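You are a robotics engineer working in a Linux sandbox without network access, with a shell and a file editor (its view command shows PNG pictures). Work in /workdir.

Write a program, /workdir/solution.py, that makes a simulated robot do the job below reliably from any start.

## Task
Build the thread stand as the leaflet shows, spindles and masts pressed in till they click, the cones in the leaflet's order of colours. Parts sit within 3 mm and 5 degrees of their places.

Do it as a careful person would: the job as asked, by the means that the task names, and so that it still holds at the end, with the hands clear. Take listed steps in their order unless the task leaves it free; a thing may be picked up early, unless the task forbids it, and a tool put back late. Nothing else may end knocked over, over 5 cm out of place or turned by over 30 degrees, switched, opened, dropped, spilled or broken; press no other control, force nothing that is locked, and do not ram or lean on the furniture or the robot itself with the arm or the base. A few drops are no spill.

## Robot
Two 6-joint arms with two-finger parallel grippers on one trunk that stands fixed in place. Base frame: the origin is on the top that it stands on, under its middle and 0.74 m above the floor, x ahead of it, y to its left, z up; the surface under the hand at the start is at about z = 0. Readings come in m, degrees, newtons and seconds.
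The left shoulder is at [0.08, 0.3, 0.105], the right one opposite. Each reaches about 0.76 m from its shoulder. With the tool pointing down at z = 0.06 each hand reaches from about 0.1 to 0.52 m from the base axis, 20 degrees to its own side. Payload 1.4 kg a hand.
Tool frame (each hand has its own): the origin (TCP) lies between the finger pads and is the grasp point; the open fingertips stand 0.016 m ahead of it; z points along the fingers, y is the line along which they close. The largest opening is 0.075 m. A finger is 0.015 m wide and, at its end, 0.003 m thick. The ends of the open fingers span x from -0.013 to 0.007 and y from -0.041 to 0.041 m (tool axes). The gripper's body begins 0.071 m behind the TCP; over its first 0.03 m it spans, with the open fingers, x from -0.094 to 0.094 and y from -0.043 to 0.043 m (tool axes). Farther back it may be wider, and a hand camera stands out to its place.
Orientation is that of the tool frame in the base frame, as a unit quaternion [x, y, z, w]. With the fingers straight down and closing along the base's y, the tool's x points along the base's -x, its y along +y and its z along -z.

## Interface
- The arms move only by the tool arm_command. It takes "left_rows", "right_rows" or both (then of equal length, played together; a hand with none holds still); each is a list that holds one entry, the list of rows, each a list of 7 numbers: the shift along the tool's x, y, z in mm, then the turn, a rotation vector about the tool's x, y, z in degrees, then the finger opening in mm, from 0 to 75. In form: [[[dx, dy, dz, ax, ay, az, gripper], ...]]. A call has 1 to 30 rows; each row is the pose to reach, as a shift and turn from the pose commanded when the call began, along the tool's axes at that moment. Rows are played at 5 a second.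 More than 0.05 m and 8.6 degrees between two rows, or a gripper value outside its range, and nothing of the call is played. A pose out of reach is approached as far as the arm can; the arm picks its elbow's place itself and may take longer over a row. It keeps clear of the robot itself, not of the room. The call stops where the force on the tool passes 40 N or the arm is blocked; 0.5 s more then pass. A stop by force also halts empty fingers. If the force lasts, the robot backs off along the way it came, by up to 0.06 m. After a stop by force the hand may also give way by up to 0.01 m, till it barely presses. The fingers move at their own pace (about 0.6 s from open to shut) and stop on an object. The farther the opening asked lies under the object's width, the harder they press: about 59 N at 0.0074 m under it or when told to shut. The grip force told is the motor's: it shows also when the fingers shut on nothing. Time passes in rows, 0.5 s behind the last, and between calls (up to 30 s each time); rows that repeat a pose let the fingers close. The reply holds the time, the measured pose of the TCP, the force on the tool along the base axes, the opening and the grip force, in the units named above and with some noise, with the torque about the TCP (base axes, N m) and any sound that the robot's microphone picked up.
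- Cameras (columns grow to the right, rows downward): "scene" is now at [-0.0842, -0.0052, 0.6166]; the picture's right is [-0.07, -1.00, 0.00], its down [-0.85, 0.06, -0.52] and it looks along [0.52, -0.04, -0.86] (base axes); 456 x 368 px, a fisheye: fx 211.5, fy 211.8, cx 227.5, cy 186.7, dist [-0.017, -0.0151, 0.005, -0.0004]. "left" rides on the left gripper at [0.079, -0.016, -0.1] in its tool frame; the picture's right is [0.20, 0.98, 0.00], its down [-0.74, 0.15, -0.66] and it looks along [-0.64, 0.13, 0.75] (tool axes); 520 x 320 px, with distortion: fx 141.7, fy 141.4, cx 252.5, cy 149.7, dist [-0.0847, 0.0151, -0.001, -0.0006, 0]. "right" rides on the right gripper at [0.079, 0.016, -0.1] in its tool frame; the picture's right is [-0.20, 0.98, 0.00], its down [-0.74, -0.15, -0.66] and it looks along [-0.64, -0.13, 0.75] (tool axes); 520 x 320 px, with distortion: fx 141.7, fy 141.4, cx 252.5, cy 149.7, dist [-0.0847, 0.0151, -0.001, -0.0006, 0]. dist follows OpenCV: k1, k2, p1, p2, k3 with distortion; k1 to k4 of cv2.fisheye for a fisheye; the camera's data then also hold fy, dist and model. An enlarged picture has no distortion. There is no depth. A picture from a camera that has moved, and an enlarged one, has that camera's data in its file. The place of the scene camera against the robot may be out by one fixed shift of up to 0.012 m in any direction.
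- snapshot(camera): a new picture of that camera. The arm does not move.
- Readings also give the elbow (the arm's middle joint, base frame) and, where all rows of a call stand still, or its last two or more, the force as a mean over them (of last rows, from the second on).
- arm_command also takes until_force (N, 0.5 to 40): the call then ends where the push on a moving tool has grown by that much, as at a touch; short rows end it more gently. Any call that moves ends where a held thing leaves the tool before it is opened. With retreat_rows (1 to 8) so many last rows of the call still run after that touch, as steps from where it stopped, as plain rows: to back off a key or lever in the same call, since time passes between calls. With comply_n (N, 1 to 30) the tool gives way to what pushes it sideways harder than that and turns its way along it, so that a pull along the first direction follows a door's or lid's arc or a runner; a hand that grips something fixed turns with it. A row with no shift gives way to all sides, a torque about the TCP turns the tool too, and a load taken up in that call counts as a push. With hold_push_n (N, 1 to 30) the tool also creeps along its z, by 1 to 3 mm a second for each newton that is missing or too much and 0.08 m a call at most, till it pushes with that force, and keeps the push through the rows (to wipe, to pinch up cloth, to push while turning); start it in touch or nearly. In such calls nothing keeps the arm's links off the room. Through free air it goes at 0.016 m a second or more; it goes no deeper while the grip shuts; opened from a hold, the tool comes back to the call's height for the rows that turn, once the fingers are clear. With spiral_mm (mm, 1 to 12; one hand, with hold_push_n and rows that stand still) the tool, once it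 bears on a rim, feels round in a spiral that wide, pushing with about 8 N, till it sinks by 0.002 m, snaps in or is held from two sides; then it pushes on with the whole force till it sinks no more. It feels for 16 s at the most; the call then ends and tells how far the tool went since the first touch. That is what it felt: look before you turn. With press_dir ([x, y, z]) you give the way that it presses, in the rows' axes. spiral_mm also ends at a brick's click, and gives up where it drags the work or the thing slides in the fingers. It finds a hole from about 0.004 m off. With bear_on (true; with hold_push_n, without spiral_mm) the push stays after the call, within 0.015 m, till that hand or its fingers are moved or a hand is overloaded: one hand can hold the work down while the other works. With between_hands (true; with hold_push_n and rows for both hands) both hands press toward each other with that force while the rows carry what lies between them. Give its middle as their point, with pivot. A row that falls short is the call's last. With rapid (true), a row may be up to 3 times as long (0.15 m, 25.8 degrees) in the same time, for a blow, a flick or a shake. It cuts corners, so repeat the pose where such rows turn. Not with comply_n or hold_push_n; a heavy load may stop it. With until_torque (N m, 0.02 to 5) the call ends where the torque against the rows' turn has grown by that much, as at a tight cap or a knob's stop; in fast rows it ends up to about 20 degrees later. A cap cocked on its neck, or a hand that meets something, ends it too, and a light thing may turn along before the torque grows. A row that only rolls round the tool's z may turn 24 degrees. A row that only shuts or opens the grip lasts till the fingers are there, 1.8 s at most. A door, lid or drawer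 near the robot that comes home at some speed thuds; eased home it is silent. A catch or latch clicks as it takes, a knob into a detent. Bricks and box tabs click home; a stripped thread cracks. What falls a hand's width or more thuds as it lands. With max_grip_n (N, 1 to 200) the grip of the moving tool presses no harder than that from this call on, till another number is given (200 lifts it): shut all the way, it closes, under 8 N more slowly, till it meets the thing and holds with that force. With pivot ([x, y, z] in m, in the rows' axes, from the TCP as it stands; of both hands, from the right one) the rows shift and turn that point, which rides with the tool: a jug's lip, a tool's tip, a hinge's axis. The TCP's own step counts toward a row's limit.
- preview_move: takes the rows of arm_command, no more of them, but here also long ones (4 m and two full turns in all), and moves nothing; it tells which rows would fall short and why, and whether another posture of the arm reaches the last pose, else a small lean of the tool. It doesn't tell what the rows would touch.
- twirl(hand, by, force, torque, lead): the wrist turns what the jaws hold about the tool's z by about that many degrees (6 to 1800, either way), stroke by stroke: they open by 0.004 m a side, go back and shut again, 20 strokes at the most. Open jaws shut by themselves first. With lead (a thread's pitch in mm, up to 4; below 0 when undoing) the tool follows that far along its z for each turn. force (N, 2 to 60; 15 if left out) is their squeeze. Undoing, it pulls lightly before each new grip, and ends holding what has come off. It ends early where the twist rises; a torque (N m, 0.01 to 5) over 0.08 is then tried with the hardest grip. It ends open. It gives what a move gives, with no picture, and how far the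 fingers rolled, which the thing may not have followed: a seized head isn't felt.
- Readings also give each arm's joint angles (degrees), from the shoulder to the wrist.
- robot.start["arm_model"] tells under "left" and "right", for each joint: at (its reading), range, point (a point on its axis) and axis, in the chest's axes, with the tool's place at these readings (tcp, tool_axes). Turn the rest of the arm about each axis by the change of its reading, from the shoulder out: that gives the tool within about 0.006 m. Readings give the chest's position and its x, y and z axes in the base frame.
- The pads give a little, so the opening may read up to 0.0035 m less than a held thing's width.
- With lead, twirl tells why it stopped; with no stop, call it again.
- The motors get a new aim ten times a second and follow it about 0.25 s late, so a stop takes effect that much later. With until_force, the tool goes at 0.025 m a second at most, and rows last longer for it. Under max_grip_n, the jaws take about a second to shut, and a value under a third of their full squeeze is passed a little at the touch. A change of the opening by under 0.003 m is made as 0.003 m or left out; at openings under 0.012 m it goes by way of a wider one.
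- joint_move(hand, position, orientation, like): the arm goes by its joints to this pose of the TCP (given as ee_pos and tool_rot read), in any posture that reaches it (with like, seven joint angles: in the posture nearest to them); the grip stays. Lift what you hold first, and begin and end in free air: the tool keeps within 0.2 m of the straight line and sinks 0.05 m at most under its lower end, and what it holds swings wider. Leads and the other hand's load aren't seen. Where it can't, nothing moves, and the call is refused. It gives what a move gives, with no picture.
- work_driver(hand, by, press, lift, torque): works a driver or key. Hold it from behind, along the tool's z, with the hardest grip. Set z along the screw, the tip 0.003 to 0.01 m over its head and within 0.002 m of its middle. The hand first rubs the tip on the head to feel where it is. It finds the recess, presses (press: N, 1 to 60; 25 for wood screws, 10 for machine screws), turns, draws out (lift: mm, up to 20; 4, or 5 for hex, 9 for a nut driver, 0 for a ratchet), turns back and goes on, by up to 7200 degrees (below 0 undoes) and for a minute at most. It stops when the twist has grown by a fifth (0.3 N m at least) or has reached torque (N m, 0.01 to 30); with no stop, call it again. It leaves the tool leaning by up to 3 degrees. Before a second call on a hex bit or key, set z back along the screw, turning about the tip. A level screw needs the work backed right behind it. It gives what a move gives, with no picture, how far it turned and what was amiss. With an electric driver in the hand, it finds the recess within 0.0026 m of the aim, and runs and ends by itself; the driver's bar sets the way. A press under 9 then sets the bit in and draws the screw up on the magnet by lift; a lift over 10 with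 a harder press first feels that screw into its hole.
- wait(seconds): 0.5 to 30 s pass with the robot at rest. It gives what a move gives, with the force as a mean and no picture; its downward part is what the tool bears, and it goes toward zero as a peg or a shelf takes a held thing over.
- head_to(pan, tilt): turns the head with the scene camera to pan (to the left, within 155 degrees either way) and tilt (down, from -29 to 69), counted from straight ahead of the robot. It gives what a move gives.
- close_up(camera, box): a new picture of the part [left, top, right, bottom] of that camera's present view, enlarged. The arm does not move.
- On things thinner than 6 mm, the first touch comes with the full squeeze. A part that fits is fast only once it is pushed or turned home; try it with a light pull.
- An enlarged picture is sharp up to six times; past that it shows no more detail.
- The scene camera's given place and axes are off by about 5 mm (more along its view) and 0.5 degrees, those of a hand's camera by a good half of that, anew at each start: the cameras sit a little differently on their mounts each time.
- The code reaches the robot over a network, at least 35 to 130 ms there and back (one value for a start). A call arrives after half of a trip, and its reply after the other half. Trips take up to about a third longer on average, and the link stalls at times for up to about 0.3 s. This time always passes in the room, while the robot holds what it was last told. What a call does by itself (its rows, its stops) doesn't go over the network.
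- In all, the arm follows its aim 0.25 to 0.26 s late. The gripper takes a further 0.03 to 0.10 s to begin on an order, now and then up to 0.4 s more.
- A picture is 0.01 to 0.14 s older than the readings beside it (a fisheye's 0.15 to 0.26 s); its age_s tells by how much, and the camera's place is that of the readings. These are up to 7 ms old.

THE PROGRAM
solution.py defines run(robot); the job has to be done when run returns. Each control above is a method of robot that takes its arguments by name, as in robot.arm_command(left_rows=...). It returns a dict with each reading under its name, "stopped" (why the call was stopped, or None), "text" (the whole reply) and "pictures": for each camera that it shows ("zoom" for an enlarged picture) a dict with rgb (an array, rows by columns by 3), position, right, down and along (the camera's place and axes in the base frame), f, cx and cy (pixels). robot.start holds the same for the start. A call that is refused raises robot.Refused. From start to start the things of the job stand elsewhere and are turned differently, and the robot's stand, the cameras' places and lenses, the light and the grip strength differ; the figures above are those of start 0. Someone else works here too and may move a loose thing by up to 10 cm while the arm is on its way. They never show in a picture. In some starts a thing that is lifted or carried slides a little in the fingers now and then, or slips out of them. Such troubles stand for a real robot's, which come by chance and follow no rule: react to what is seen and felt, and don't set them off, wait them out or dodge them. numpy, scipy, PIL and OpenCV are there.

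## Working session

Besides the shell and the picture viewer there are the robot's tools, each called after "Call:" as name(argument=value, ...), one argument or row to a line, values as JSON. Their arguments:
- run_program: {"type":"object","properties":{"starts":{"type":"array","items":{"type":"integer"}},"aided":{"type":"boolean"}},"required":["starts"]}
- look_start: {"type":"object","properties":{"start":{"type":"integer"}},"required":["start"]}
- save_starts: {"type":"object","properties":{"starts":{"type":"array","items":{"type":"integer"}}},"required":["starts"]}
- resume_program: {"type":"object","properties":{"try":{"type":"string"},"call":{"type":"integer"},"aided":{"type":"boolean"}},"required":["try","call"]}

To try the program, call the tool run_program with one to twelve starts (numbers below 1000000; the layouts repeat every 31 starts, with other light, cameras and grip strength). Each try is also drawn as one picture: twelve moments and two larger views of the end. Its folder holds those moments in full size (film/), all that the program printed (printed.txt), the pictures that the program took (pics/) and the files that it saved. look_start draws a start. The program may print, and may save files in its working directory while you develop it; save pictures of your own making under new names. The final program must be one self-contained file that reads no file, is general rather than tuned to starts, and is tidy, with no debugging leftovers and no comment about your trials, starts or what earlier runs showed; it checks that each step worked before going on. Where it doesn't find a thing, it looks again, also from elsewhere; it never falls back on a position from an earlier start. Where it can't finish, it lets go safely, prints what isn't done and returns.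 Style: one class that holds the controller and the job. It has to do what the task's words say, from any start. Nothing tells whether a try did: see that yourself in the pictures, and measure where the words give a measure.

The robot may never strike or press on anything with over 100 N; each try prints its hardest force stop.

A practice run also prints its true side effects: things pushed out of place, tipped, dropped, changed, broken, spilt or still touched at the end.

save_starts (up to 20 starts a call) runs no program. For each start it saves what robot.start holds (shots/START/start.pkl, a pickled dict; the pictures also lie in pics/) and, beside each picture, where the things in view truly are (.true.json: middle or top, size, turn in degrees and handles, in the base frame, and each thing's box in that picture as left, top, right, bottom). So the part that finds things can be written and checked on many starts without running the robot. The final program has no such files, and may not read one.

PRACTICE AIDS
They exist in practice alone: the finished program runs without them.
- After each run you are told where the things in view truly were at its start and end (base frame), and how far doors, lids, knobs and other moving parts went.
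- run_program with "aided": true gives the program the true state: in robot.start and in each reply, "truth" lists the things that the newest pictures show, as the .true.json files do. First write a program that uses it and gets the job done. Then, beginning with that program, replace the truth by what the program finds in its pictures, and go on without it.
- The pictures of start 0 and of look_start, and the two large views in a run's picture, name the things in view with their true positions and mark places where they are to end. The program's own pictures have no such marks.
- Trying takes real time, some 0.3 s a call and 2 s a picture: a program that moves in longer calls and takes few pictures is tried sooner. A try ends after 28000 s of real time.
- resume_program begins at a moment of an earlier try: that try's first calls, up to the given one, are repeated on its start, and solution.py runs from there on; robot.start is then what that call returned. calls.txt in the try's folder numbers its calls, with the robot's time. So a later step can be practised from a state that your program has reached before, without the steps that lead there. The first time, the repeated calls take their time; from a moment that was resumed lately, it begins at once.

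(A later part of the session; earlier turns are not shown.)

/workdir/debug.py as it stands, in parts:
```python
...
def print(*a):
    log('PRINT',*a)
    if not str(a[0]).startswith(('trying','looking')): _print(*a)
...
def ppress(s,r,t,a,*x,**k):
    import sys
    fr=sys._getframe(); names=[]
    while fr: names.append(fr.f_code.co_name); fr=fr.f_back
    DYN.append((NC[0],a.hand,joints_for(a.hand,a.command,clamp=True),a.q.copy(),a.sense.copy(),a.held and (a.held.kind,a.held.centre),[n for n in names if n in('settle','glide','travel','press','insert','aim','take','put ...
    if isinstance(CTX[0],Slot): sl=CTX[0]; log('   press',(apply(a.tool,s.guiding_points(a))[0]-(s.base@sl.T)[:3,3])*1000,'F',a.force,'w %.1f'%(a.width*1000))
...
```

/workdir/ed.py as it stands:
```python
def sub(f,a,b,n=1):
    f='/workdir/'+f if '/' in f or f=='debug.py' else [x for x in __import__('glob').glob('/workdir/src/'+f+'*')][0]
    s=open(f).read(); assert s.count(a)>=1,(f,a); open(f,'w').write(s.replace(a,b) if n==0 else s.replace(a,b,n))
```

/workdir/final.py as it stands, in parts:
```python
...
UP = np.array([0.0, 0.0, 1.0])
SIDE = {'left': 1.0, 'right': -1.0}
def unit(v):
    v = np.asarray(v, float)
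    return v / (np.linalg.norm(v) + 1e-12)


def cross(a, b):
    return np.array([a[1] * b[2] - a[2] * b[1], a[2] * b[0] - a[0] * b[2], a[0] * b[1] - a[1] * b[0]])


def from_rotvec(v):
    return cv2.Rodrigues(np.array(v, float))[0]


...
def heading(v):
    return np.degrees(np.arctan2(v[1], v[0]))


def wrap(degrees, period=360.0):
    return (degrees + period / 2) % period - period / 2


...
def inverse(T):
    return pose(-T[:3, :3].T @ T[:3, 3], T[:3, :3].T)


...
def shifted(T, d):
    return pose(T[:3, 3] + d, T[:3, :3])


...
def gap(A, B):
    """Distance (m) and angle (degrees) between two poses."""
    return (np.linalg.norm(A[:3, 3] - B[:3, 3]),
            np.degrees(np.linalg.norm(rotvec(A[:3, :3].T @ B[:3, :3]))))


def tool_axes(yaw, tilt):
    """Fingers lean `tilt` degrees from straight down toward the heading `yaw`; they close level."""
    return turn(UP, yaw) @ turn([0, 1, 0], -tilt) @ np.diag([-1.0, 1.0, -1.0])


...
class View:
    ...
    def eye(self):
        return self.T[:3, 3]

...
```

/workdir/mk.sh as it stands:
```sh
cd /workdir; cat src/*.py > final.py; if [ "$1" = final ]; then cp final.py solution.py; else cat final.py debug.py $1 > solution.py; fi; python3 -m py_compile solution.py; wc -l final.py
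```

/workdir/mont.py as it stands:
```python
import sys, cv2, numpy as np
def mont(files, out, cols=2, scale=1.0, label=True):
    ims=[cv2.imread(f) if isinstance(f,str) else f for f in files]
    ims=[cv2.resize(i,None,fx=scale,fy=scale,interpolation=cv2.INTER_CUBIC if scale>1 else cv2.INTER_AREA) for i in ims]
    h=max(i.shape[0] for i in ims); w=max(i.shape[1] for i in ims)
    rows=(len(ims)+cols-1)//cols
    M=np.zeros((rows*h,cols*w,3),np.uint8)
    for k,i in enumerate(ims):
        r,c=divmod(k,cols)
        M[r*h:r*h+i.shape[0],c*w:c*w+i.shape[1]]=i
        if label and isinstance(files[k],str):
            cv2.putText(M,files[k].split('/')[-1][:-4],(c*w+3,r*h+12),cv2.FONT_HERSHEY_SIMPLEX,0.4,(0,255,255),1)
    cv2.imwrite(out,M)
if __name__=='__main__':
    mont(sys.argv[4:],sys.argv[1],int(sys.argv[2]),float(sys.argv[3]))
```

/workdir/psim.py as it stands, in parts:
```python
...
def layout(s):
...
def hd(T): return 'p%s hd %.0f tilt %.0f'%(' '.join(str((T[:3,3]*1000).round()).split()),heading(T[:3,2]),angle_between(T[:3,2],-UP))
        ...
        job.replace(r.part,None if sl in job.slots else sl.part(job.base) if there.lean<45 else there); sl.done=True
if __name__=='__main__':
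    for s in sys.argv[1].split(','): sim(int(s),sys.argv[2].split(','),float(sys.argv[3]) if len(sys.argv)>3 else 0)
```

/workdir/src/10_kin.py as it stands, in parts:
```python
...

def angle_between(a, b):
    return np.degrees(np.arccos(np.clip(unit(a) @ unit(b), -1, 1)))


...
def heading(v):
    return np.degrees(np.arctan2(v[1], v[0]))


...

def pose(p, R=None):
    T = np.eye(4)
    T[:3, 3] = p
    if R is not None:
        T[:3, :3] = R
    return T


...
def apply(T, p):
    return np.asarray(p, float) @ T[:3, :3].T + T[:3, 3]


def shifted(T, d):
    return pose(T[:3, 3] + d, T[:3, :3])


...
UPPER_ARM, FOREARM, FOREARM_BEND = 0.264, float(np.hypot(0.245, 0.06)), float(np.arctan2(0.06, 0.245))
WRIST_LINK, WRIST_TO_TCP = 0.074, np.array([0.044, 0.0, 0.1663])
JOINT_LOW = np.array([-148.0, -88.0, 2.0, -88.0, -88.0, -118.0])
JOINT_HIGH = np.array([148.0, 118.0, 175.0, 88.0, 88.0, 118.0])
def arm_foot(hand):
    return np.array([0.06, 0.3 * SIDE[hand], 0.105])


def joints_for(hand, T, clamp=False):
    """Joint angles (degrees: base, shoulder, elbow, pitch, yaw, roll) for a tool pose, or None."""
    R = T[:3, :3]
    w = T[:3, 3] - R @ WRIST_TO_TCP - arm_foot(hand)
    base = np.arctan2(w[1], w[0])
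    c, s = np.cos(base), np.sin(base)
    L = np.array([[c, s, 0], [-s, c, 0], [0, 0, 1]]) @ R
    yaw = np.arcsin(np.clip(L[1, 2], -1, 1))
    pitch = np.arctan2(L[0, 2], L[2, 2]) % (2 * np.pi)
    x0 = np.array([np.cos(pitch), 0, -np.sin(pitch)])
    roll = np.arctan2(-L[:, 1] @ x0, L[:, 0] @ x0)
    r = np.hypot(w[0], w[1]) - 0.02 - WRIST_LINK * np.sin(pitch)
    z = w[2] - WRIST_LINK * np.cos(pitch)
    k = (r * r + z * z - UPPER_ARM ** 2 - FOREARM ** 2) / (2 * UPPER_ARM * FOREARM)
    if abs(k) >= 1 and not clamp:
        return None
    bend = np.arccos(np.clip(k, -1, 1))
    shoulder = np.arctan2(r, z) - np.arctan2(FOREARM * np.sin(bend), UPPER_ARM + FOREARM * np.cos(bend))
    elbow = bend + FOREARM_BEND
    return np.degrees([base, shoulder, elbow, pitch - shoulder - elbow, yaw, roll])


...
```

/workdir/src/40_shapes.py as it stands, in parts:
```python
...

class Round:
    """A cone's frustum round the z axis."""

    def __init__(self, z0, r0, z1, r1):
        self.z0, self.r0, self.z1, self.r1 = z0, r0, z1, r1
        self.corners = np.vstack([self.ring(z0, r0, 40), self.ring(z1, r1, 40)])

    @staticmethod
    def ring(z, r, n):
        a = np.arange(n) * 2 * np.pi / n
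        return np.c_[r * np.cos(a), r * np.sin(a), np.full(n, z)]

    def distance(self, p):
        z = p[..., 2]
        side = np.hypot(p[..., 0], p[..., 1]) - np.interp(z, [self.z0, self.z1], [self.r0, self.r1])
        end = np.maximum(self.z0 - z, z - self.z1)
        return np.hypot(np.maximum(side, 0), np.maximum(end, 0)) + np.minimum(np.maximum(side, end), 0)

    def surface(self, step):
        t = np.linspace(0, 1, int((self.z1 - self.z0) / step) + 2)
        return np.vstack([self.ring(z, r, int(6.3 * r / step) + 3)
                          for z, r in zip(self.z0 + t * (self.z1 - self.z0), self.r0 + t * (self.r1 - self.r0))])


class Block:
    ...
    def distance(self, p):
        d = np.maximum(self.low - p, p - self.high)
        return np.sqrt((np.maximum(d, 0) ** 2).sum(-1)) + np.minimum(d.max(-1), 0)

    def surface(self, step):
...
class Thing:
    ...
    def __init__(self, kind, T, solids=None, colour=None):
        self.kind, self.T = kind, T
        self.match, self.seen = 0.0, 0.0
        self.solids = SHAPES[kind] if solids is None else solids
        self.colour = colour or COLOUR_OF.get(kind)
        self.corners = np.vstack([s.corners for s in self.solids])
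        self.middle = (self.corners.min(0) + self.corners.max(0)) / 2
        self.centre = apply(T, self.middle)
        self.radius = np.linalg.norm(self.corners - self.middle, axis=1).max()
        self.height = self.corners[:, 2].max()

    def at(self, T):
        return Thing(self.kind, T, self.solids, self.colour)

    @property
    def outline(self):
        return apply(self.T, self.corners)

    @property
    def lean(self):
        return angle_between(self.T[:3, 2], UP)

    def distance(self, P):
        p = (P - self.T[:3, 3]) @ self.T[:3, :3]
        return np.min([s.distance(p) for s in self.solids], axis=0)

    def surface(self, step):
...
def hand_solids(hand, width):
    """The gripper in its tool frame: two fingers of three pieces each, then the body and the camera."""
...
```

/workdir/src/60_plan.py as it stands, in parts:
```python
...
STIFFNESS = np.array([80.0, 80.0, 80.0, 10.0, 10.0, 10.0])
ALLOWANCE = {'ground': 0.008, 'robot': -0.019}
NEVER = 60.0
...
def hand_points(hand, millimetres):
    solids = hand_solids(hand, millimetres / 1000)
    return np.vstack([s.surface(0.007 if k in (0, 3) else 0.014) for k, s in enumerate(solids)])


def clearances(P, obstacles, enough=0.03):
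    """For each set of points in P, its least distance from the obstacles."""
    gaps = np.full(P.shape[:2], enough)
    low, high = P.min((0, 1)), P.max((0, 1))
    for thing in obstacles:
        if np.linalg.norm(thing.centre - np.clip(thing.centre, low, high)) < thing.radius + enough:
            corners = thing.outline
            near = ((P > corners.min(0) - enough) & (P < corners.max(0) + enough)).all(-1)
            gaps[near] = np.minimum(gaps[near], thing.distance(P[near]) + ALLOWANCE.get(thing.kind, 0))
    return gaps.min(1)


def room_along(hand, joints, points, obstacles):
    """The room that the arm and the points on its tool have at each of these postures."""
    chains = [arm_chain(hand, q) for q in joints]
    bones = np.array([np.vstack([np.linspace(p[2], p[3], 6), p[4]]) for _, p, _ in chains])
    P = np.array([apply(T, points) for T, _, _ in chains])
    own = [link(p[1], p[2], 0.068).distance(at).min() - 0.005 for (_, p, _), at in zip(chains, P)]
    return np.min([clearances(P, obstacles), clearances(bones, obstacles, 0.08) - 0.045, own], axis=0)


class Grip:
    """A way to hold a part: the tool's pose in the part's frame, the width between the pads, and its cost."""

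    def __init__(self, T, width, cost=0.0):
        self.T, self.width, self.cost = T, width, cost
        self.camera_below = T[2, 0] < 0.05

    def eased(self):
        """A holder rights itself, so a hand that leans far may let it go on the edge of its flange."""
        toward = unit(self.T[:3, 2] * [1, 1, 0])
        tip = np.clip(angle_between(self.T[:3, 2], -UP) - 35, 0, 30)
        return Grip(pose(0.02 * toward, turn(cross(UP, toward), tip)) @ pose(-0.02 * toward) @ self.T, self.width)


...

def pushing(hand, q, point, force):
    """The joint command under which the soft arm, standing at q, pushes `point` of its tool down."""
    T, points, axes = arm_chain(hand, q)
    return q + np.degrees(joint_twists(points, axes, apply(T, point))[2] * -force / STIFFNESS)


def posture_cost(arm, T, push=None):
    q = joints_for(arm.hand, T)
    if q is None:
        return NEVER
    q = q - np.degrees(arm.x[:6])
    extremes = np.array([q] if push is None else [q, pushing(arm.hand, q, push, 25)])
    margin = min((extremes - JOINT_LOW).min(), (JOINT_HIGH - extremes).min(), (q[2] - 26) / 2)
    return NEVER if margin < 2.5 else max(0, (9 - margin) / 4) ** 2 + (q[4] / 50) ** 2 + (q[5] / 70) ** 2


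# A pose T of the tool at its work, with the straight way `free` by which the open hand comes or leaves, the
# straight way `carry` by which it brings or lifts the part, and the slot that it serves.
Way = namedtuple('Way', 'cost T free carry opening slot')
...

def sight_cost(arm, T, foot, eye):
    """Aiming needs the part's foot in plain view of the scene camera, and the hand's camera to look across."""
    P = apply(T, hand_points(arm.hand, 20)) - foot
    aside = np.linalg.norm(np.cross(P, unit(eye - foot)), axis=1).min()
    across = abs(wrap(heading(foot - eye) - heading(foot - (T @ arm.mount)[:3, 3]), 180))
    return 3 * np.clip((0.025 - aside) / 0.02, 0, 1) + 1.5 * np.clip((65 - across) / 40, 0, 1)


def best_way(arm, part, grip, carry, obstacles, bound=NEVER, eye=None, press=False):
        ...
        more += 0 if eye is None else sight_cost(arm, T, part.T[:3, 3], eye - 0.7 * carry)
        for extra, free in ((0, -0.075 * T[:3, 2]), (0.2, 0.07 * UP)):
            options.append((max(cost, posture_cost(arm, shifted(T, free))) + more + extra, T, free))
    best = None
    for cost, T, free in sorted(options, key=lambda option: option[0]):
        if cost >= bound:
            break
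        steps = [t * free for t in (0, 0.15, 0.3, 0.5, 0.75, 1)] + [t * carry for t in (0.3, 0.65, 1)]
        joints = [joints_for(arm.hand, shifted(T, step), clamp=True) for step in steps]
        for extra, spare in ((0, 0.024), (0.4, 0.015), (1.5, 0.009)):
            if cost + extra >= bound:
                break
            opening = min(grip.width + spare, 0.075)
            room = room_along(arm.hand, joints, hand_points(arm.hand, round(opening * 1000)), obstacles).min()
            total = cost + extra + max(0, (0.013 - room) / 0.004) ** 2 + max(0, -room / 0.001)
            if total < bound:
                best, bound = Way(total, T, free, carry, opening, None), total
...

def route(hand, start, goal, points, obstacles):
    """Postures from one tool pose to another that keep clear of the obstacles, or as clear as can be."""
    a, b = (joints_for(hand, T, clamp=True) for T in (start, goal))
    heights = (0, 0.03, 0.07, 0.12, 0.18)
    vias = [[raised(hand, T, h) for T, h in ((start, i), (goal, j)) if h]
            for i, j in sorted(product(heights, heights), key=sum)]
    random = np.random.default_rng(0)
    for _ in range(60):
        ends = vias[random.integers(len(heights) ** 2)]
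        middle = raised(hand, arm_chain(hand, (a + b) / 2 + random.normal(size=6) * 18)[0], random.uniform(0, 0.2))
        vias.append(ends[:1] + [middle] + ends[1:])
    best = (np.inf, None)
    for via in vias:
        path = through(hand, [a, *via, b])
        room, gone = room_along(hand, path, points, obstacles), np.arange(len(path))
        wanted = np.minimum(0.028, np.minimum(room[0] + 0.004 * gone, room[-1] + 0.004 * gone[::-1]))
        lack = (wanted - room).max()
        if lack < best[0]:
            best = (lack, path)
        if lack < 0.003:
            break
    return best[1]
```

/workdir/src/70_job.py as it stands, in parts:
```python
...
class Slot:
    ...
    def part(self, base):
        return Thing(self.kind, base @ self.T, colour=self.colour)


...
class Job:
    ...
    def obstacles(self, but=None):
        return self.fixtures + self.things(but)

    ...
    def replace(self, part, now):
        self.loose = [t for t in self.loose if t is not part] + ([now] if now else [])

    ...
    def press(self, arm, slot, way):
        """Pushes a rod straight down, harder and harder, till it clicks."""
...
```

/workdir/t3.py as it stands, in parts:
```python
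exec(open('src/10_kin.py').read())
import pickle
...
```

```bash
cd /workdir && cp -r src src_v2 && python3 - <<'E'
from ed import sub
s=open('src/10_kin.py').read()
i=s.index('def joints_for'); s=s[:i]+'''def joints_for(hand, T):
    """Joint angles (degrees: base, shoulder, elbow, pitch, yaw, roll) for a tool pose, or for a stack of them.
    The elbow is stretched out where the pose is too far."""
    R = T[..., :3, :3]
    x, y, z = np.moveaxis(T[..., :3, 3] - R @ WRIST_TO_TCP - arm_foot(hand), -1, 0)
    base = np.arctan2(y, x)
    L = about(2, -base) @ R
    yaw = np.arcsin(np.clip(L[..., 1, 2], -1, 1))
    pitch = np.arctan2(L[..., 0, 2], L[..., 2, 2]) % (2 * np.pi)
    c, s = np.cos(pitch), np.sin(pitch)
    roll = np.arctan2(s * L[..., 2, 1] - c * L[..., 0, 1], c * L[..., 0, 0] - s * L[..., 2, 0])
    r, z = np.hypot(x, y) - 0.02 - WRIST_LINK * s, z - WRIST_LINK * c
    bend = np.arccos(np.clip((r * r + z * z - UPPER_ARM ** 2 - FOREARM ** 2) / (2 * UPPER_ARM * FOREARM), -1, 1))
    shoulder = np.arctan2(r, z) - np.arctan2(FOREARM * np.sin(bend), UPPER_ARM + FOREARM * np.cos(bend))
    elbow = bend + FOREARM_BEND
    return np.degrees(np.stack([base, shoulder, elbow, pitch - shoulder - elbow, yaw, roll], -1))


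def arm_chain(hand, q):
    """Tool pose, and a point on and the direction of each joint's axis; for one posture or a stack of them."""
    q = np.radians(np.moveaxis(q, -1, 0))
    R = about(2, q[0])
    p = arm_foot(hand) + R @ [0.02, 0, 0]
    points, axes = [arm_foot(hand) + 0 * p], [R[..., 2]]
    for angle, link in ((q[1], [0, 0, UPPER_ARM]), (q[2], [-0.06, 0, 0.245]), (q[3], [0, 0, WRIST_LINK])):
        points.append(p)
        axes.append(R[..., 1])
        R = R @ about(1, angle)
        p = p + R @ link
    axes.append(-R[..., 0])
    R = R @ about(0, -q[4])
    axes.append(R[..., 2])
    R = R @ about(2, q[5])
    return pose(p + R @ WRIST_TO_TCP, R), np.stack(points + [p, p], -2), np.stack(axes, -2)


def tool_pose(hand, q):
    return arm_chain(hand, q)[0]


def joint_margin(q):
    """Degrees that the nearest joint has left; below 0 when out of reach."""
    return np.minimum(np.minimum(q - JOINT_LOW, JOINT_HIGH - q).min(-1), (q[..., 2] - 26) / 2)
'''
open('src/10_kin.py','w').write(s)
sub('10','''    T = np.eye(4)
    T[:3, 3] = p
    if R is not None:
        T[:3, :3] = R
    return T
''','''    T = np.zeros(np.broadcast_shapes(np.shape(p)[:-1], R.shape[:-2]) + (4, 4))
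    T[..., :3, :3], T[..., :3, 3], T[..., 3, 3] = R, p, 1
    return T
''')
sub('10','def pose(p, R=None):','def pose(p, R=np.eye(3)):')
sub('10',"return pose(T[:3, 3] + d, T[:3, :3])","return pose(T[..., :3, 3] + d, T[..., :3, :3])")
sub('10','def angle_between','''def about(k, radians):
    """The rotation about the k-th axis, or a stack of them."""
    R, i, j = np.zeros(np.shape(radians) + (3, 3)), (k + 1) % 3, (k + 2) % 3
    R[..., k, k], R[..., i, i], R[..., j, i] = 1, np.cos(radians), np.sin(radians)
    R[..., j, j], R[..., i, j] = R[..., i, i], -R[..., j, i]
    return R


def angle_between''')
sub('10',"    return np.degrees(np.arctan2(v[1], v[0]))","    return np.degrees(np.arctan2(v[..., 1], v[..., 0]))")
import glob,re
for f in glob.glob('src/*.py')+['debug.py']:
    s=open(f).read(); s=s.replace(', clamp=True','').replace(',clamp=True',''); open(f,'w').write(s)
sub('40','''        z = p[..., 2]
        side = np.hypot(p[..., 0], p[..., 1]) - np.interp(z, [self.z0, self.z1], [self.r0, self.r1])
        end = np.maximum(self.z0 - z, z - self.z1)
        return np.hypot(np.maximum(side, 0), np.maximum(end, 0)) + np.minimum(np.maximum(side, end), 0)
''','''        x, y, z = p[..., 0], p[..., 1], p[..., 2]
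        side = np.sqrt(x * x + y * y) - np.interp(z, (self.z0, self.z1), (self.r0, self.r1))
        return corner_distance(side, np.maximum(self.z0 - z, z - self.z1))
''')
sub('40','''        d = np.maximum(self.low - p, p - self.high)
        return np.sqrt((np.maximum(d, 0) ** 2).sum(-1)) + np.minimum(d.max(-1), 0)
''','''        x, y, z = (np.maximum(self.low[k] - p[..., k], p[..., k] - self.high[k]) for k in range(3))
        return corner_distance(corner_distance(x, y), z)
''')
sub('40','class Round:','''def corner_distance(a, b):
    """The signed distance from a solid, given those from two of its faces that meet squarely."""
    return np.sqrt(np.maximum(a, 0) ** 2 + np.maximum(b, 0) ** 2) + np.minimum(np.maximum(a, b), 0)


class Round:''')
sub('40','''        self.height = self.corners[:, 2].max()
''','''        self.height = self.corners[:, 2].max()
        self.outline = apply(T, self.corners)
        self.box = np.array([self.outline.min(0), self.outline.max(0)])
''')
sub('40','''    @property
    def outline(self):
        return apply(self.T, self.corners)

''','')
E
grep -n "heading(" src/*.py | grep -v "def heading" | cut -c1-140 | wc -l; grep -n "reach_margin\|arm_chain(.*)\[0\]" src/*.py | cut -c1-120; python3 - <<'E'
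import os; os.chdir('/workdir')
from dev import *
print([len(s.surface(0.007 if k in (0, 3) else 0.014)) for k,s in enumerate(hand_solids('left',0.06))])
E
```

```text
7
src/10_kin.py:154:    return arm_chain(hand, q)[0]
src/35_arm.py:90:            guess = T @ inverse(self.tool_at(q)) @ arm_chain(self.hand, q)[0]
src/60_plan.py:155:    best = max(poses, key=lambda P: min(reach_margin(hand, P), 6))
src/60_plan.py:163:        distance, angle = gap(arm_chain(hand, a)[0], arm_chain(hand, b)[0])
src/60_plan.py:178:        middle = raised(hand, arm_chain(hand, (a + b) / 2 + random.normal(size=6) * 18)[0], random.un
src/70_job.py:85:            commands.append(arm_chain(arm.hand, q + lead)[0])
src/70_job.py:101:        self.follow(arm, [arm_chain(arm.hand, q)[0] for q in path[1:]])
src/70_job.py:125:            self.play(arm, [arm_chain(arm.hand, np.clip(q, JOINT_LOW, JOINT_HIGH))[0]])
src/70_job.py:144:        self.follow(arm, [arm_chain(arm.hand, raised(arm.hand, start, h))[0] for h in np.arange(0.01, 
src/70_job.py:151:        self.travel(arm, arm_chain(arm.hand, raised(arm.hand, T, 0))[0])
src/70_job.py:155:        T = arm_chain(arm.hand, PARKED * [SIDE[arm.hand], 1, 1, 1, 1, 1])[0]
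src/70_job.py:582:            self.play(arm, [arm_chain(arm.hand, np.clip(q, JOINT_LOW + 0.5, JOINT_HIGH - 0.5))[0]] * 2
[194, 102, 66, 194, 102, 66, 174, 212, 84, 56]
```

```bash
cd /workdir && python3 - <<'E'
from ed import sub
import re,glob
s=open('src/60_plan.py').read()
a=s.index('def clearances'); b=s.index('class Grip')
s=s[:a]+'''def clearances(P, obstacles, enough=0.03):
    """For each set of points in P, its least distance from the obstacles."""
    x, y, z = across = np.ascontiguousarray(P.reshape(-1, 3).T)
    gaps, lowest, highest = np.full(len(x), enough), across.min(1), across.max(1)
    boxes = np.array([thing.box for thing in obstacles]) + [[-enough], [enough]]
    for k in np.flatnonzero(((boxes[:, 0] < highest) & (boxes[:, 1] > lowest)).all(1)):
        (x0, y0, z0), (x1, y1, z1) = boxes[k]
        near = np.flatnonzero((x > x0) & (x < x1) & (y > y0) & (y < y1) & (z > z0) & (z < z1))
        if len(near):
            distances = obstacles[k].distance(across[:, near].T) + ALLOWANCE.get(obstacles[k].kind, 0)
            gaps[near] = np.minimum(gaps[near], distances)
    return gaps.reshape(P.shape[:2]).min(1)


def room_along(hand, joints, points, obstacles):
    """The room that the arm and the points on its tool have at each of these postures."""
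    T, bends, _ = arm_chain(hand, joints)
    P = points @ T[:, :3, :3].transpose(0, 2, 1) + T[:, None, :3, 3]
    bones = np.concatenate([np.linspace(bends[:, 2], bends[:, 3], 6, axis=1), bends[:, 4:5]], axis=1)
    upper, Q = (bends[:, 2] - bends[:, 1]) / UPPER_ARM, P - bends[:, None, 1]
    along = (Q @ upper[..., None])[..., 0]
    aside = np.sqrt(np.maximum(np.einsum('ijk,ijk->ij', Q, Q) - along ** 2, 0))
    own = corner_distance(aside - 0.068, abs(along - UPPER_ARM / 2) - UPPER_ARM / 2 - 0.034).min(1) - 0.006
    return np.min([clearances(P, obstacles, 0.04), clearances(bones, obstacles, 0.09) - 0.045, own], axis=0)


'''+s[b:]
a=s.index('def pushing'); b=s.index('# A pose T of the tool')
s=s[:a]+'''def pushing(hand, q, point, force):
    """The joint command under which the soft arm, standing at q, pushes `point` of its tool down."""
    T, points, axes = arm_chain(hand, q)
    lever = (T[..., :3, :3] @ point + T[..., :3, 3])[..., None, :] - points
    return q - np.degrees((axes[..., 0] * lever[..., 1] - axes[..., 1] * lever[..., 0]) * force / STIFFNESS)


def posture_costs(arm, T, push=None):
    """How awkward the arm is at each of these tool poses; `push` is a point of the tool that has to press."""
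    q = joints_for(arm.hand, T) - np.degrees(arm.x[:6])
    margin = joint_margin(q)
    if push is not None:
        margin = np.minimum(margin, joint_margin(pushing(arm.hand, q, push, 25)))
    costs = np.maximum(0, (9 - margin) / 4) ** 2 + (q[..., 4] / 50) ** 2 + (q[..., 5] / 70) ** 2
    return np.where(margin < 2.5, NEVER, costs)


'''+s[b:]
a=s.index('def sight_cost')
s=s[:a]+'''def sight_costs(arm, T, foot, eye):
    """Aiming needs the part's foot in plain view of the scene camera, and the hand's camera to look across."""
    P, place = hand_points(arm.hand, 20) - foot, apply(T[0], foot)
    aside = np.sqrt(((P * P).sum(1) - (unit(eye - place) @ T[:, :3, :3] @ P.T) ** 2).min(1))
    across = abs(wrap(heading(place - eye) - heading(place - (T @ arm.mount)[:, :3, 3]), 180))
    return 3 * np.clip((0.025 - aside) / 0.02, 0, 1) + 1.5 * np.clip((65 - across) / 40, 0, 1)


def crowding_cost(room):
    return max(0, (0.013 - room) / 0.004) ** 2 + max(0, -room / 0.001)


def best_way(arm, part, grip, carry, obstacles, bound=NEVER, eye=None, press=False):
    """The cheapest way to have the part, where it is, in this grip. `eye` is to see the part's foot."""
    foot, lying = inverse(grip.T)[:3, 3], part.kind != 'bar' and part.lean > 45
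    spins = np.arange(0, 360, 180 if part.kind == 'bar' else 10)
    if lying:
        spins = heading(-part.T[2, :3]) - heading(grip.T[:3, 2]) + np.array([0, -8, 8])
    T = part.T @ pose(np.zeros(3), about(2, np.radians(spins))) @ grip.T
    costs = np.where(T[:, 2, 2] < 0.2, posture_costs(arm, T, foot if press else None), NEVER)
    T, costs = T[costs < bound], costs[costs < bound]
    if len(T) == 0:
        return None
    frees = np.array([-0.075 * T[:, :3, 2], np.tile(0.07 * UP, (len(T), 1))])
    costs = np.maximum(costs, posture_costs(arm, shifted(T, carry)))
    costs = np.maximum(costs, posture_costs(arm, shifted(T, frees))) + [[0], [0.2]] + lying * (T[:, 2, 1] / 0.2) ** 2
    for S in arm.shunned:
        costs += 3 * ((np.linalg.norm(T[:, :3, 3] - S[:3, 3], axis=1) < 0.025) & ((T * S)[:, :3, :3].sum((1, 2)) > 2.93))
    if eye is not None:
        costs += sight_costs(arm, T, foot, eye - 0.7 * carry)

    @lru_cache(maxsize=None)
    def room(k, opening, way=None):
        steps = [0 * carry] if way is None else [*np.outer((0.15, 0.3, 0.5, 0.75, 1), frees[way, k]),
                                                 *np.outer((0.3, 0.65, 1), carry)]
        joints = joints_for(arm.hand, shifted(T[k], np.array(steps)))
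        return room_along(arm.hand, joints, hand_points(arm.hand, round(opening * 1000)), obstacles).min()

    best = None
    for way, k in zip(*np.unravel_index(np.argsort(costs, axis=None), costs.shape)):
        for extra, spare in ((0, 0.024), (0.4, 0.015), (1.5, 0.009)):
            cost, opening = costs[way, k] + extra, min(grip.width + spare, 0.075)
            if cost >= bound or room(k, opening) < -0.015:
                break
            if cost + crowding_cost(room(k, opening)) < bound:
                cost += crowding_cost(min(room(k, opening), room(k, opening, way)))
                if cost < bound:
                    best, bound = Way(cost, T[k], frees[way, k], carry, opening, None), cost
    return best


def raised(hand, T, height):
    """Joints for the tool this much higher, leaning outward as far as it must to reach."""
    outward = unit(cross(T[:3, 3] - arm_foot(hand), UP))
    leans = Rot.from_rotvec(np.outer(np.radians(np.arange(0, 61, 5)), outward)).as_matrix()
    q = joints_for(hand, pose(T[:3, 3] + height * UP, leans @ T[:3, :3]))
    return np.clip(q[np.argmax(np.minimum(joint_margin(q), 6))], JOINT_LOW + 2, JOINT_HIGH - 2)


def through(hand, postures):
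    """Postures in short steps from the first through the others."""
    path = [postures[0]]
    for a, b in zip(postures, postures[1:]):
        distance, angle = gap(tool_pose(hand, a), tool_pose(hand, b))
        count = int(max(distance / 0.025, angle / 6, abs(b - a).max() / 5)) + 1
        path += list(np.linspace(a, b, count + 1)[1:])
    return np.array(path)


'''+s[s.index('def route'):]
open('src/60_plan.py','w').write(s)
for f in glob.glob('src/[3-7]*.py'):
    s=open(f).read()
    out=''; i=0
    while True:
        j=s.find('arm_chain(',i)
        if j<0: out+=s[i:]; break
        k=j+10; d=1
        while d: d+={'(':1,')':-1}.get(s[k],0); k+=1
        if s[k:k+3]=='[0]': out+=s[i:j]+'tool_pose('+s[j+10:k]; i=k+3
        else: out+=s[i:k]; i=k
    open(f,'w').write(out)
E
grep -n "reach_margin" src/*.py; python3 -m cProfile -o prof.out psim.py 10 holder,cone; python3 -c "
import pstats; pstats.Stats('prof.out').sort_stats('tottime').print_stats(8)" | tail -14 | cut -c1-150
```

```text
10 holder black -> holder 1  1s cost 3.9 left [480. 46. 31.] lean 0 grip 25/42 | take 0.0 p[480. 46. 48.] hd -30 tilt 25 o45 | put 2.8 p[367. 16. 72.] hd -70 tilt 25
10 holder black -> holder 2  1s cost 3.8 right [ 470. -216. 31.] lean 0 grip 20/34 | take 0.1 p[ 470. -216. 40.] hd 30 tilt 20 o47 | put 3.4 p[367. -42. 64.] hd 80 tilt 20
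10 holder black -> holder 3  2s cost 3.9 right [478. -66. 31.] lean 0 grip 15/34 | take 0.1 p[478. -66. 40.] hd 50 tilt 15 o47 | put 3.7 p[ 367. -100. 64.] hd 80 tilt 15
10 holder black -> holder 4  1s cost 4.5 right [ 445. -416. 31.] lean 0 grip 15/42 | take 0.4 p[ 445. -416. 48.] hd -10 tilt 15 o36 | put 3.5 p[ 367. -158. 72.] hd 10 tilt 15
10 holder black -> holder 5  2s cost 5.0 right [ 570. -373. 31.] lean 0 grip 30/42 | take 1.3 p[ 570. -373. 48.] hd 40 tilt 30 o36 | put 2.3 p[ 367. -216. 72.] hd 20 tilt 30
10 cone yellow -> cone 2  1s cost 1.5 left [423. 222. 54.] lean 0 grip 25/66 | take 0.0 p[423. 222. 73.] hd -10 tilt 25 o60 | put 1.0 p[367. -42. 100.] hd -60 tilt 25
10 cone blue -> cone 3  1s cost 1.5 right [226. 132. 54.] lean 0 grip 25/76 | take 0.0 p[226. 132. 82.] hd 70 tilt 25 o59 | put 0.5 p[ 367. -100. 110.] hd 70 tilt 25
10 cone white -> cone 4  1s cost 1.8 right [335. 135. 54.] lean 0 grip 25/66 | take 0.0 p[335. 135. 73.] hd 60 tilt 25 o60 | put 1.2 p[ 367. -158. 100.] hd 70 tilt 25
10 cone green -> cone 5  1s cost 3.6 right [501. 166. 54.] lean 0 grip 50/73 | take 0.1 p[495. 161. 80.] hd 40 tilt 50 o60 | put 0.9 p[ 360. -221. 108.] hd 40 tilt 50
10 cone red -> a free place (lean 95) 16s cost 39.1 left [128. 161. 19.] lean 95 grip 80/50 | take 21.1 p[126. 161. 19.] hd 28 tilt 17 o63 | put 13.4 p[404. 220. 25.] hd -0 tilt 15
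10 cone red -> a free place (lean 0) 1s cost 9.7 left [407. 220. 25.] lean 95 grip 50/66 | take 0.6 p[388. 220. 23.] hd -0 tilt 45 o60 | put 6.1 p[327. 360. 66.] hd 90 tilt 50
10 cone red -> cone 1  0s cost 1.3 left [327. 360. 48.] lean 0 grip 25/66 | take 0.0 p[327. 360. 66.] hd 10 tilt 25 o60 | put 0.7 p[367. 16. 100.] hd -70 tilt 25
   Ordered by: internal time
   List reduced from 2596 to 8 due to restriction <8>

   ncalls  tottime  percall  cumtime  percall filename:lineno(function)
    46824    3.839    0.000   13.074    0.000 /workdir/src/60_plan.py:19(clearances)
   379539    3.052    0.000    3.052    0.000 /workdir/src/40_shapes.py:5(corner_distance)
    23412    2.193    0.000   19.674    0.001 /workdir/src/60_plan.py:33(room_along)
    46884    1.893    0.000    3.560    0.000 /workdir/src/10_kin.py:117(joints_for)
   657568    1.864    0.000    1.864    0.000 {method 'reduce' of 'numpy.ufunc' objects}
   176367    1.158    0.000    3.000    0.000 /workdir/src/40_shapes.py:22(distance)
   200530    0.943    0.000    1.071    0.000 /workdir/src/10_kin.py:36(about)
   143467    0.888    0.000    7.104    0.000 /workdir/src/40_shapes.py:83(distance)
```

```bash
cd /workdir && cat >> psim.py <<'E'
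def why(job,hand,T,opening,but=None):
    q=joints_for(hand,T); _,b,_=arm_chain(hand,q); P=apply(T,hand_points(hand,opening)); bones=np.vstack([np.linspace(b[2],b[3],6),b[4]])
    o=sorted((min(t.distance(P).min(),t.distance(bones).min()-0.045)+ALLOWANCE.get(t.kind,0),t.kind,apply(inverse(T),P[t.distance(P).argmin()])*1000) for t in job.obstacles(but))[:2]
    d=link(b[1],b[2],0.068).distance(P); arm=[a for a in job.arms if a.hand==hand][0]
    print(hand,hd(T),'q',q,'posture %.1f'%posture_costs(arm,T),'own %.0f'%(d.min()*1000-6),apply(inverse(T),P[d.argmin()])*1000,[(round(x*1000),k,p.round().tolist()) for x,k,p in o])
E
python3 - <<'E'
import sys; sys.argv=['x']; __name__='x'
exec(open('/workdir/psim.py').read().replace("__name__=='__main__'","False"))
job=layout(10); part=[t for t in job.loose if t.lean>45][0]; job.loose=[part]
for hand in SIDE:
  for yaw,tilt in ((0,0),(0,20),(0,-20),(180,0),(180,20),(180,-20),(0,42)):
    why(job,hand,pose([0.126,0.161,0.02],tool_axes(yaw,tilt)),62,part)
print()
for yaw in (-90,-45,0,45,90,135): 
  for tilt in (0,20): why(job,'left',pose([0.177,0.356,0.073],tool_axes(yaw,tilt)),60,part)
E
```

```text
left p[126. 161. 20.] hd 0 tilt 0 q [-52. -17. 143.  53.   0. -52.] posture 0.5 own -0 [  5.  59. -71.] [(-3, 'robot', [5.0, 31.0, 3.0]), (12, 'ground', [-10.0, 31.0, 16.0])]
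left p[126. 161. 20.] hd 0 tilt 20 q [-70. -28. 148.  52.  19. -69.] posture 1.1 own -4 [  8.  48. -92.] [(-4, 'robot', [5.0, 31.0, -6.0]), (11, 'ground', [5.0, 31.0, 16.0])]
left p[126. 161. 20.] hd 180 tilt 20 q [-40.   1. 136.  59. -13. -38.] posture 0.4 own 19 [  5.  59. -50.] [(-8, 'robot', [5.0, 31.0, 16.0]), (10, 'ground', [-10.0, 31.0, 16.0])]
left p[126. 161. 20.] hd 0 tilt 0 q [-81. -27. 149.  58.   0.  99.] posture 2.0 own -7 [-56. -48. -92.] [(-20, 'robot', [-25.0, -37.0, 3.0]), (12, 'ground', [-10.0, 31.0, 16.0])]
left p[126. 161. 20.] hd 180 tilt 20 q [-60. -18. 143.  65. -17. 122.] posture 60.0 own -14 [-76. -59. -60.] [(-17, 'robot', [-20.0, -31.0, 7.0]), (11, 'ground', [5.0, 31.0, 16.0])]
left p[126. 161. 20.] hd -0 tilt 20 q [-103.  -21.  152.   53.   19.   76.] posture 1.3 own -7 [-30. -48. -92.] [(-25, 'robot', [-30.0, -38.0, -2.0]), (10, 'ground', [-10.0, 31.0, 16.0])]
left p[126. 161. 20.] hd 0 tilt 42 q [-95. -24. 151.  58.  42. -97.] posture 2.6 own -8 [-18.  48. -92.] [(-7, 'robot', [5.0, 31.0, -11.0]), (13, 'ground', [5.0, 31.0, 16.0])]
right p[126. 161. 20.] hd 0 tilt 0 q [77. 50. 57. 73.  0. 77.] posture 1.2 own 143 [ -12.  -32. -190.] [(-3, 'robot', [5.0, 31.0, 3.0]), (12, 'ground', [-10.0, 31.0, 16.0])]
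right p[126. 161. 20.] hd 0 tilt 20 q [ 84.  46.  63.  69. -20.  83.] posture 1.6 own 152 [ -50.  -32. -190.] [(-4, 'robot', [5.0, 31.0, -6.0]), (11, 'ground', [5.0, 31.0, 16.0])]
right p[126. 161. 20.] hd 180 tilt 20 q [70. 59. 46. 82. 19. 69.] posture 1.6 own 136 [ -12.  -32. -178.] [(-8, 'robot', [5.0, 31.0, 16.0]), (10, 'ground', [-10.0, 31.0, 16.0])]
right p[126. 161. 20.] hd 0 tilt 0 q [ 87.  46.  64.  70.   0. -93.] posture 1.8 own 150 [ -50.   32. -190.] [(-20, 'robot', [-25.0, -37.0, 3.0]), (12, 'ground', [-10.0, 31.0, 16.0])]
right p[126. 161. 20.] hd 180 tilt 20 q [  80.   50.   57.   77.   20. -101.] posture 2.2 own 138 [ -76.   32. -190.] [(-17, 'robot', [-20.0, -31.0, 7.0]), (11, 'ground', [5.0, 31.0, 16.0])]
right p[126. 161. 20.] hd -0 tilt 20 q [ 94.  48.  66.  67. -20. -86.] posture 1.7 own 149 [ -12.   32. -190.] [(-25, 'robot', [-30.0, -38.0, -2.0]), (4, 'robot', [-90.0, 59.0, -71.0])]
right p[126. 161. 20.] hd 0 tilt 42 q [ 92.  47.  65.  69. -42.  92.] posture 2.4 own 145 [ -76.  -32. -190.] [(-7, 'robot', [5.0, 31.0, -11.0]), (13, 'ground', [5.0, 31.0, 16.0])]

left p[177. 356. 73.] hd 0 tilt 0 q [  6. -36. 141.  75.   0.  96.] posture 1.9 own -32 [-49. -58. -50.] [(-25, 'robot', [-49.0, -58.0, -50.0]), (60, 'leaflet', [103.0, -2.0, -88.0])]
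left p[177. 356. 73.] hd -90 tilt 20 q [ 31. -27. 136.  82. -17. 123.] posture 60.0 own -20 [-63. -58. -50.] [(-17, 'robot', [-56.0, -53.0, -43.0]), (23, 'leaflet', [103.0, -2.0, -111.0])]
left p[177. 356. 73.] hd 0 tilt 0 q [ 10. -27. 137.  70.   0.  55.] posture 0.6 own -17 [  5. -58. -50.] [(-9, 'robot', [5.0, -58.0, -50.0]), (65, 'ground', [-10.0, 30.0, 16.0])]
left p[177. 356. 73.] hd -45 tilt 20 q [ 32. -35. 140.  71. -19.  76.] posture 1.3 own -23 [  5. -58. -50.] [(-17, 'robot', [5.0, -58.0, -60.0]), (61, 'leaflet', [103.0, -2.0, -111.0])]
left p[177. 356. 73.] hd 0 tilt 0 q [ 19. -22. 134.  68.   0.  19.] posture 0.1 own -45 [103. -32. -88.] [(12, 'robot', [69.0, -32.0, -88.0]), (65, 'ground', [-10.0, 30.0, 16.0])]
left p[177. 356. 73.] hd 0 tilt 20 q [ 29. -42. 143.  62. -10.  27.] posture 0.2 own -52 [ 92. -32. -88.] [(-29, 'robot', [103.0, -32.0, -88.0]), (64, 'ground', [5.0, 30.0, 16.0])]
left p[177. 356. 73.] hd 0 tilt 0 q [ 30. -22. 134.  68.   0. -15.] posture 0.0 own -25 [103.  -2. -88.] [(12, 'robot', [80.0, -2.0, -88.0]), (49, 'leaflet', [-90.0, 58.0, -50.0])]
left p[177. 356. 73.] hd 45 tilt 20 q [ 23. -43. 143.  61.   7. -21.] posture 0.1 own -32 [ 92.  -2. -88.] [(-29, 'robot', [103.0, -12.0, -88.0]), (64, 'ground', [5.0, 30.0, 16.0])]
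left p[177. 356. 73.] hd 0 tilt 0 q [ 41. -26. 136.  70.   0. -49.] posture 0.5 own -14 [  5.  54. -42.] [(-6, 'robot', [5.0, 58.0, -50.0]), (62, 'leaflet', [-94.0, 48.0, -71.0])]
left p[177. 356. 73.] hd 90 tilt 20 q [ 19. -37. 140.  70.  19. -70.] posture 1.1 own -23 [  5.  58. -50.] [(-18, 'robot', [5.0, 58.0, -61.0]), (64, 'ground', [5.0, 30.0, 16.0])]
left p[177. 356. 73.] hd 0 tilt 0 q [ 45. -35. 140.  74.   0. -90.] posture 1.6 own -27 [-49.  58. -50.] [(-19, 'robot', [-49.0, 58.0, -50.0]), (49, 'leaflet', [-90.0, -58.0, -50.0])]
left p[177. 356. 73.] hd 135 tilt 20 q [  19.  -28.  136.   81.   18. -117.] posture 60.0 own -18 [-49.  58. -50.] [(-15, 'robot', [-56.0, 53.0, -43.0]), (64, 'ground', [5.0, 30.0, 16.0])]
```

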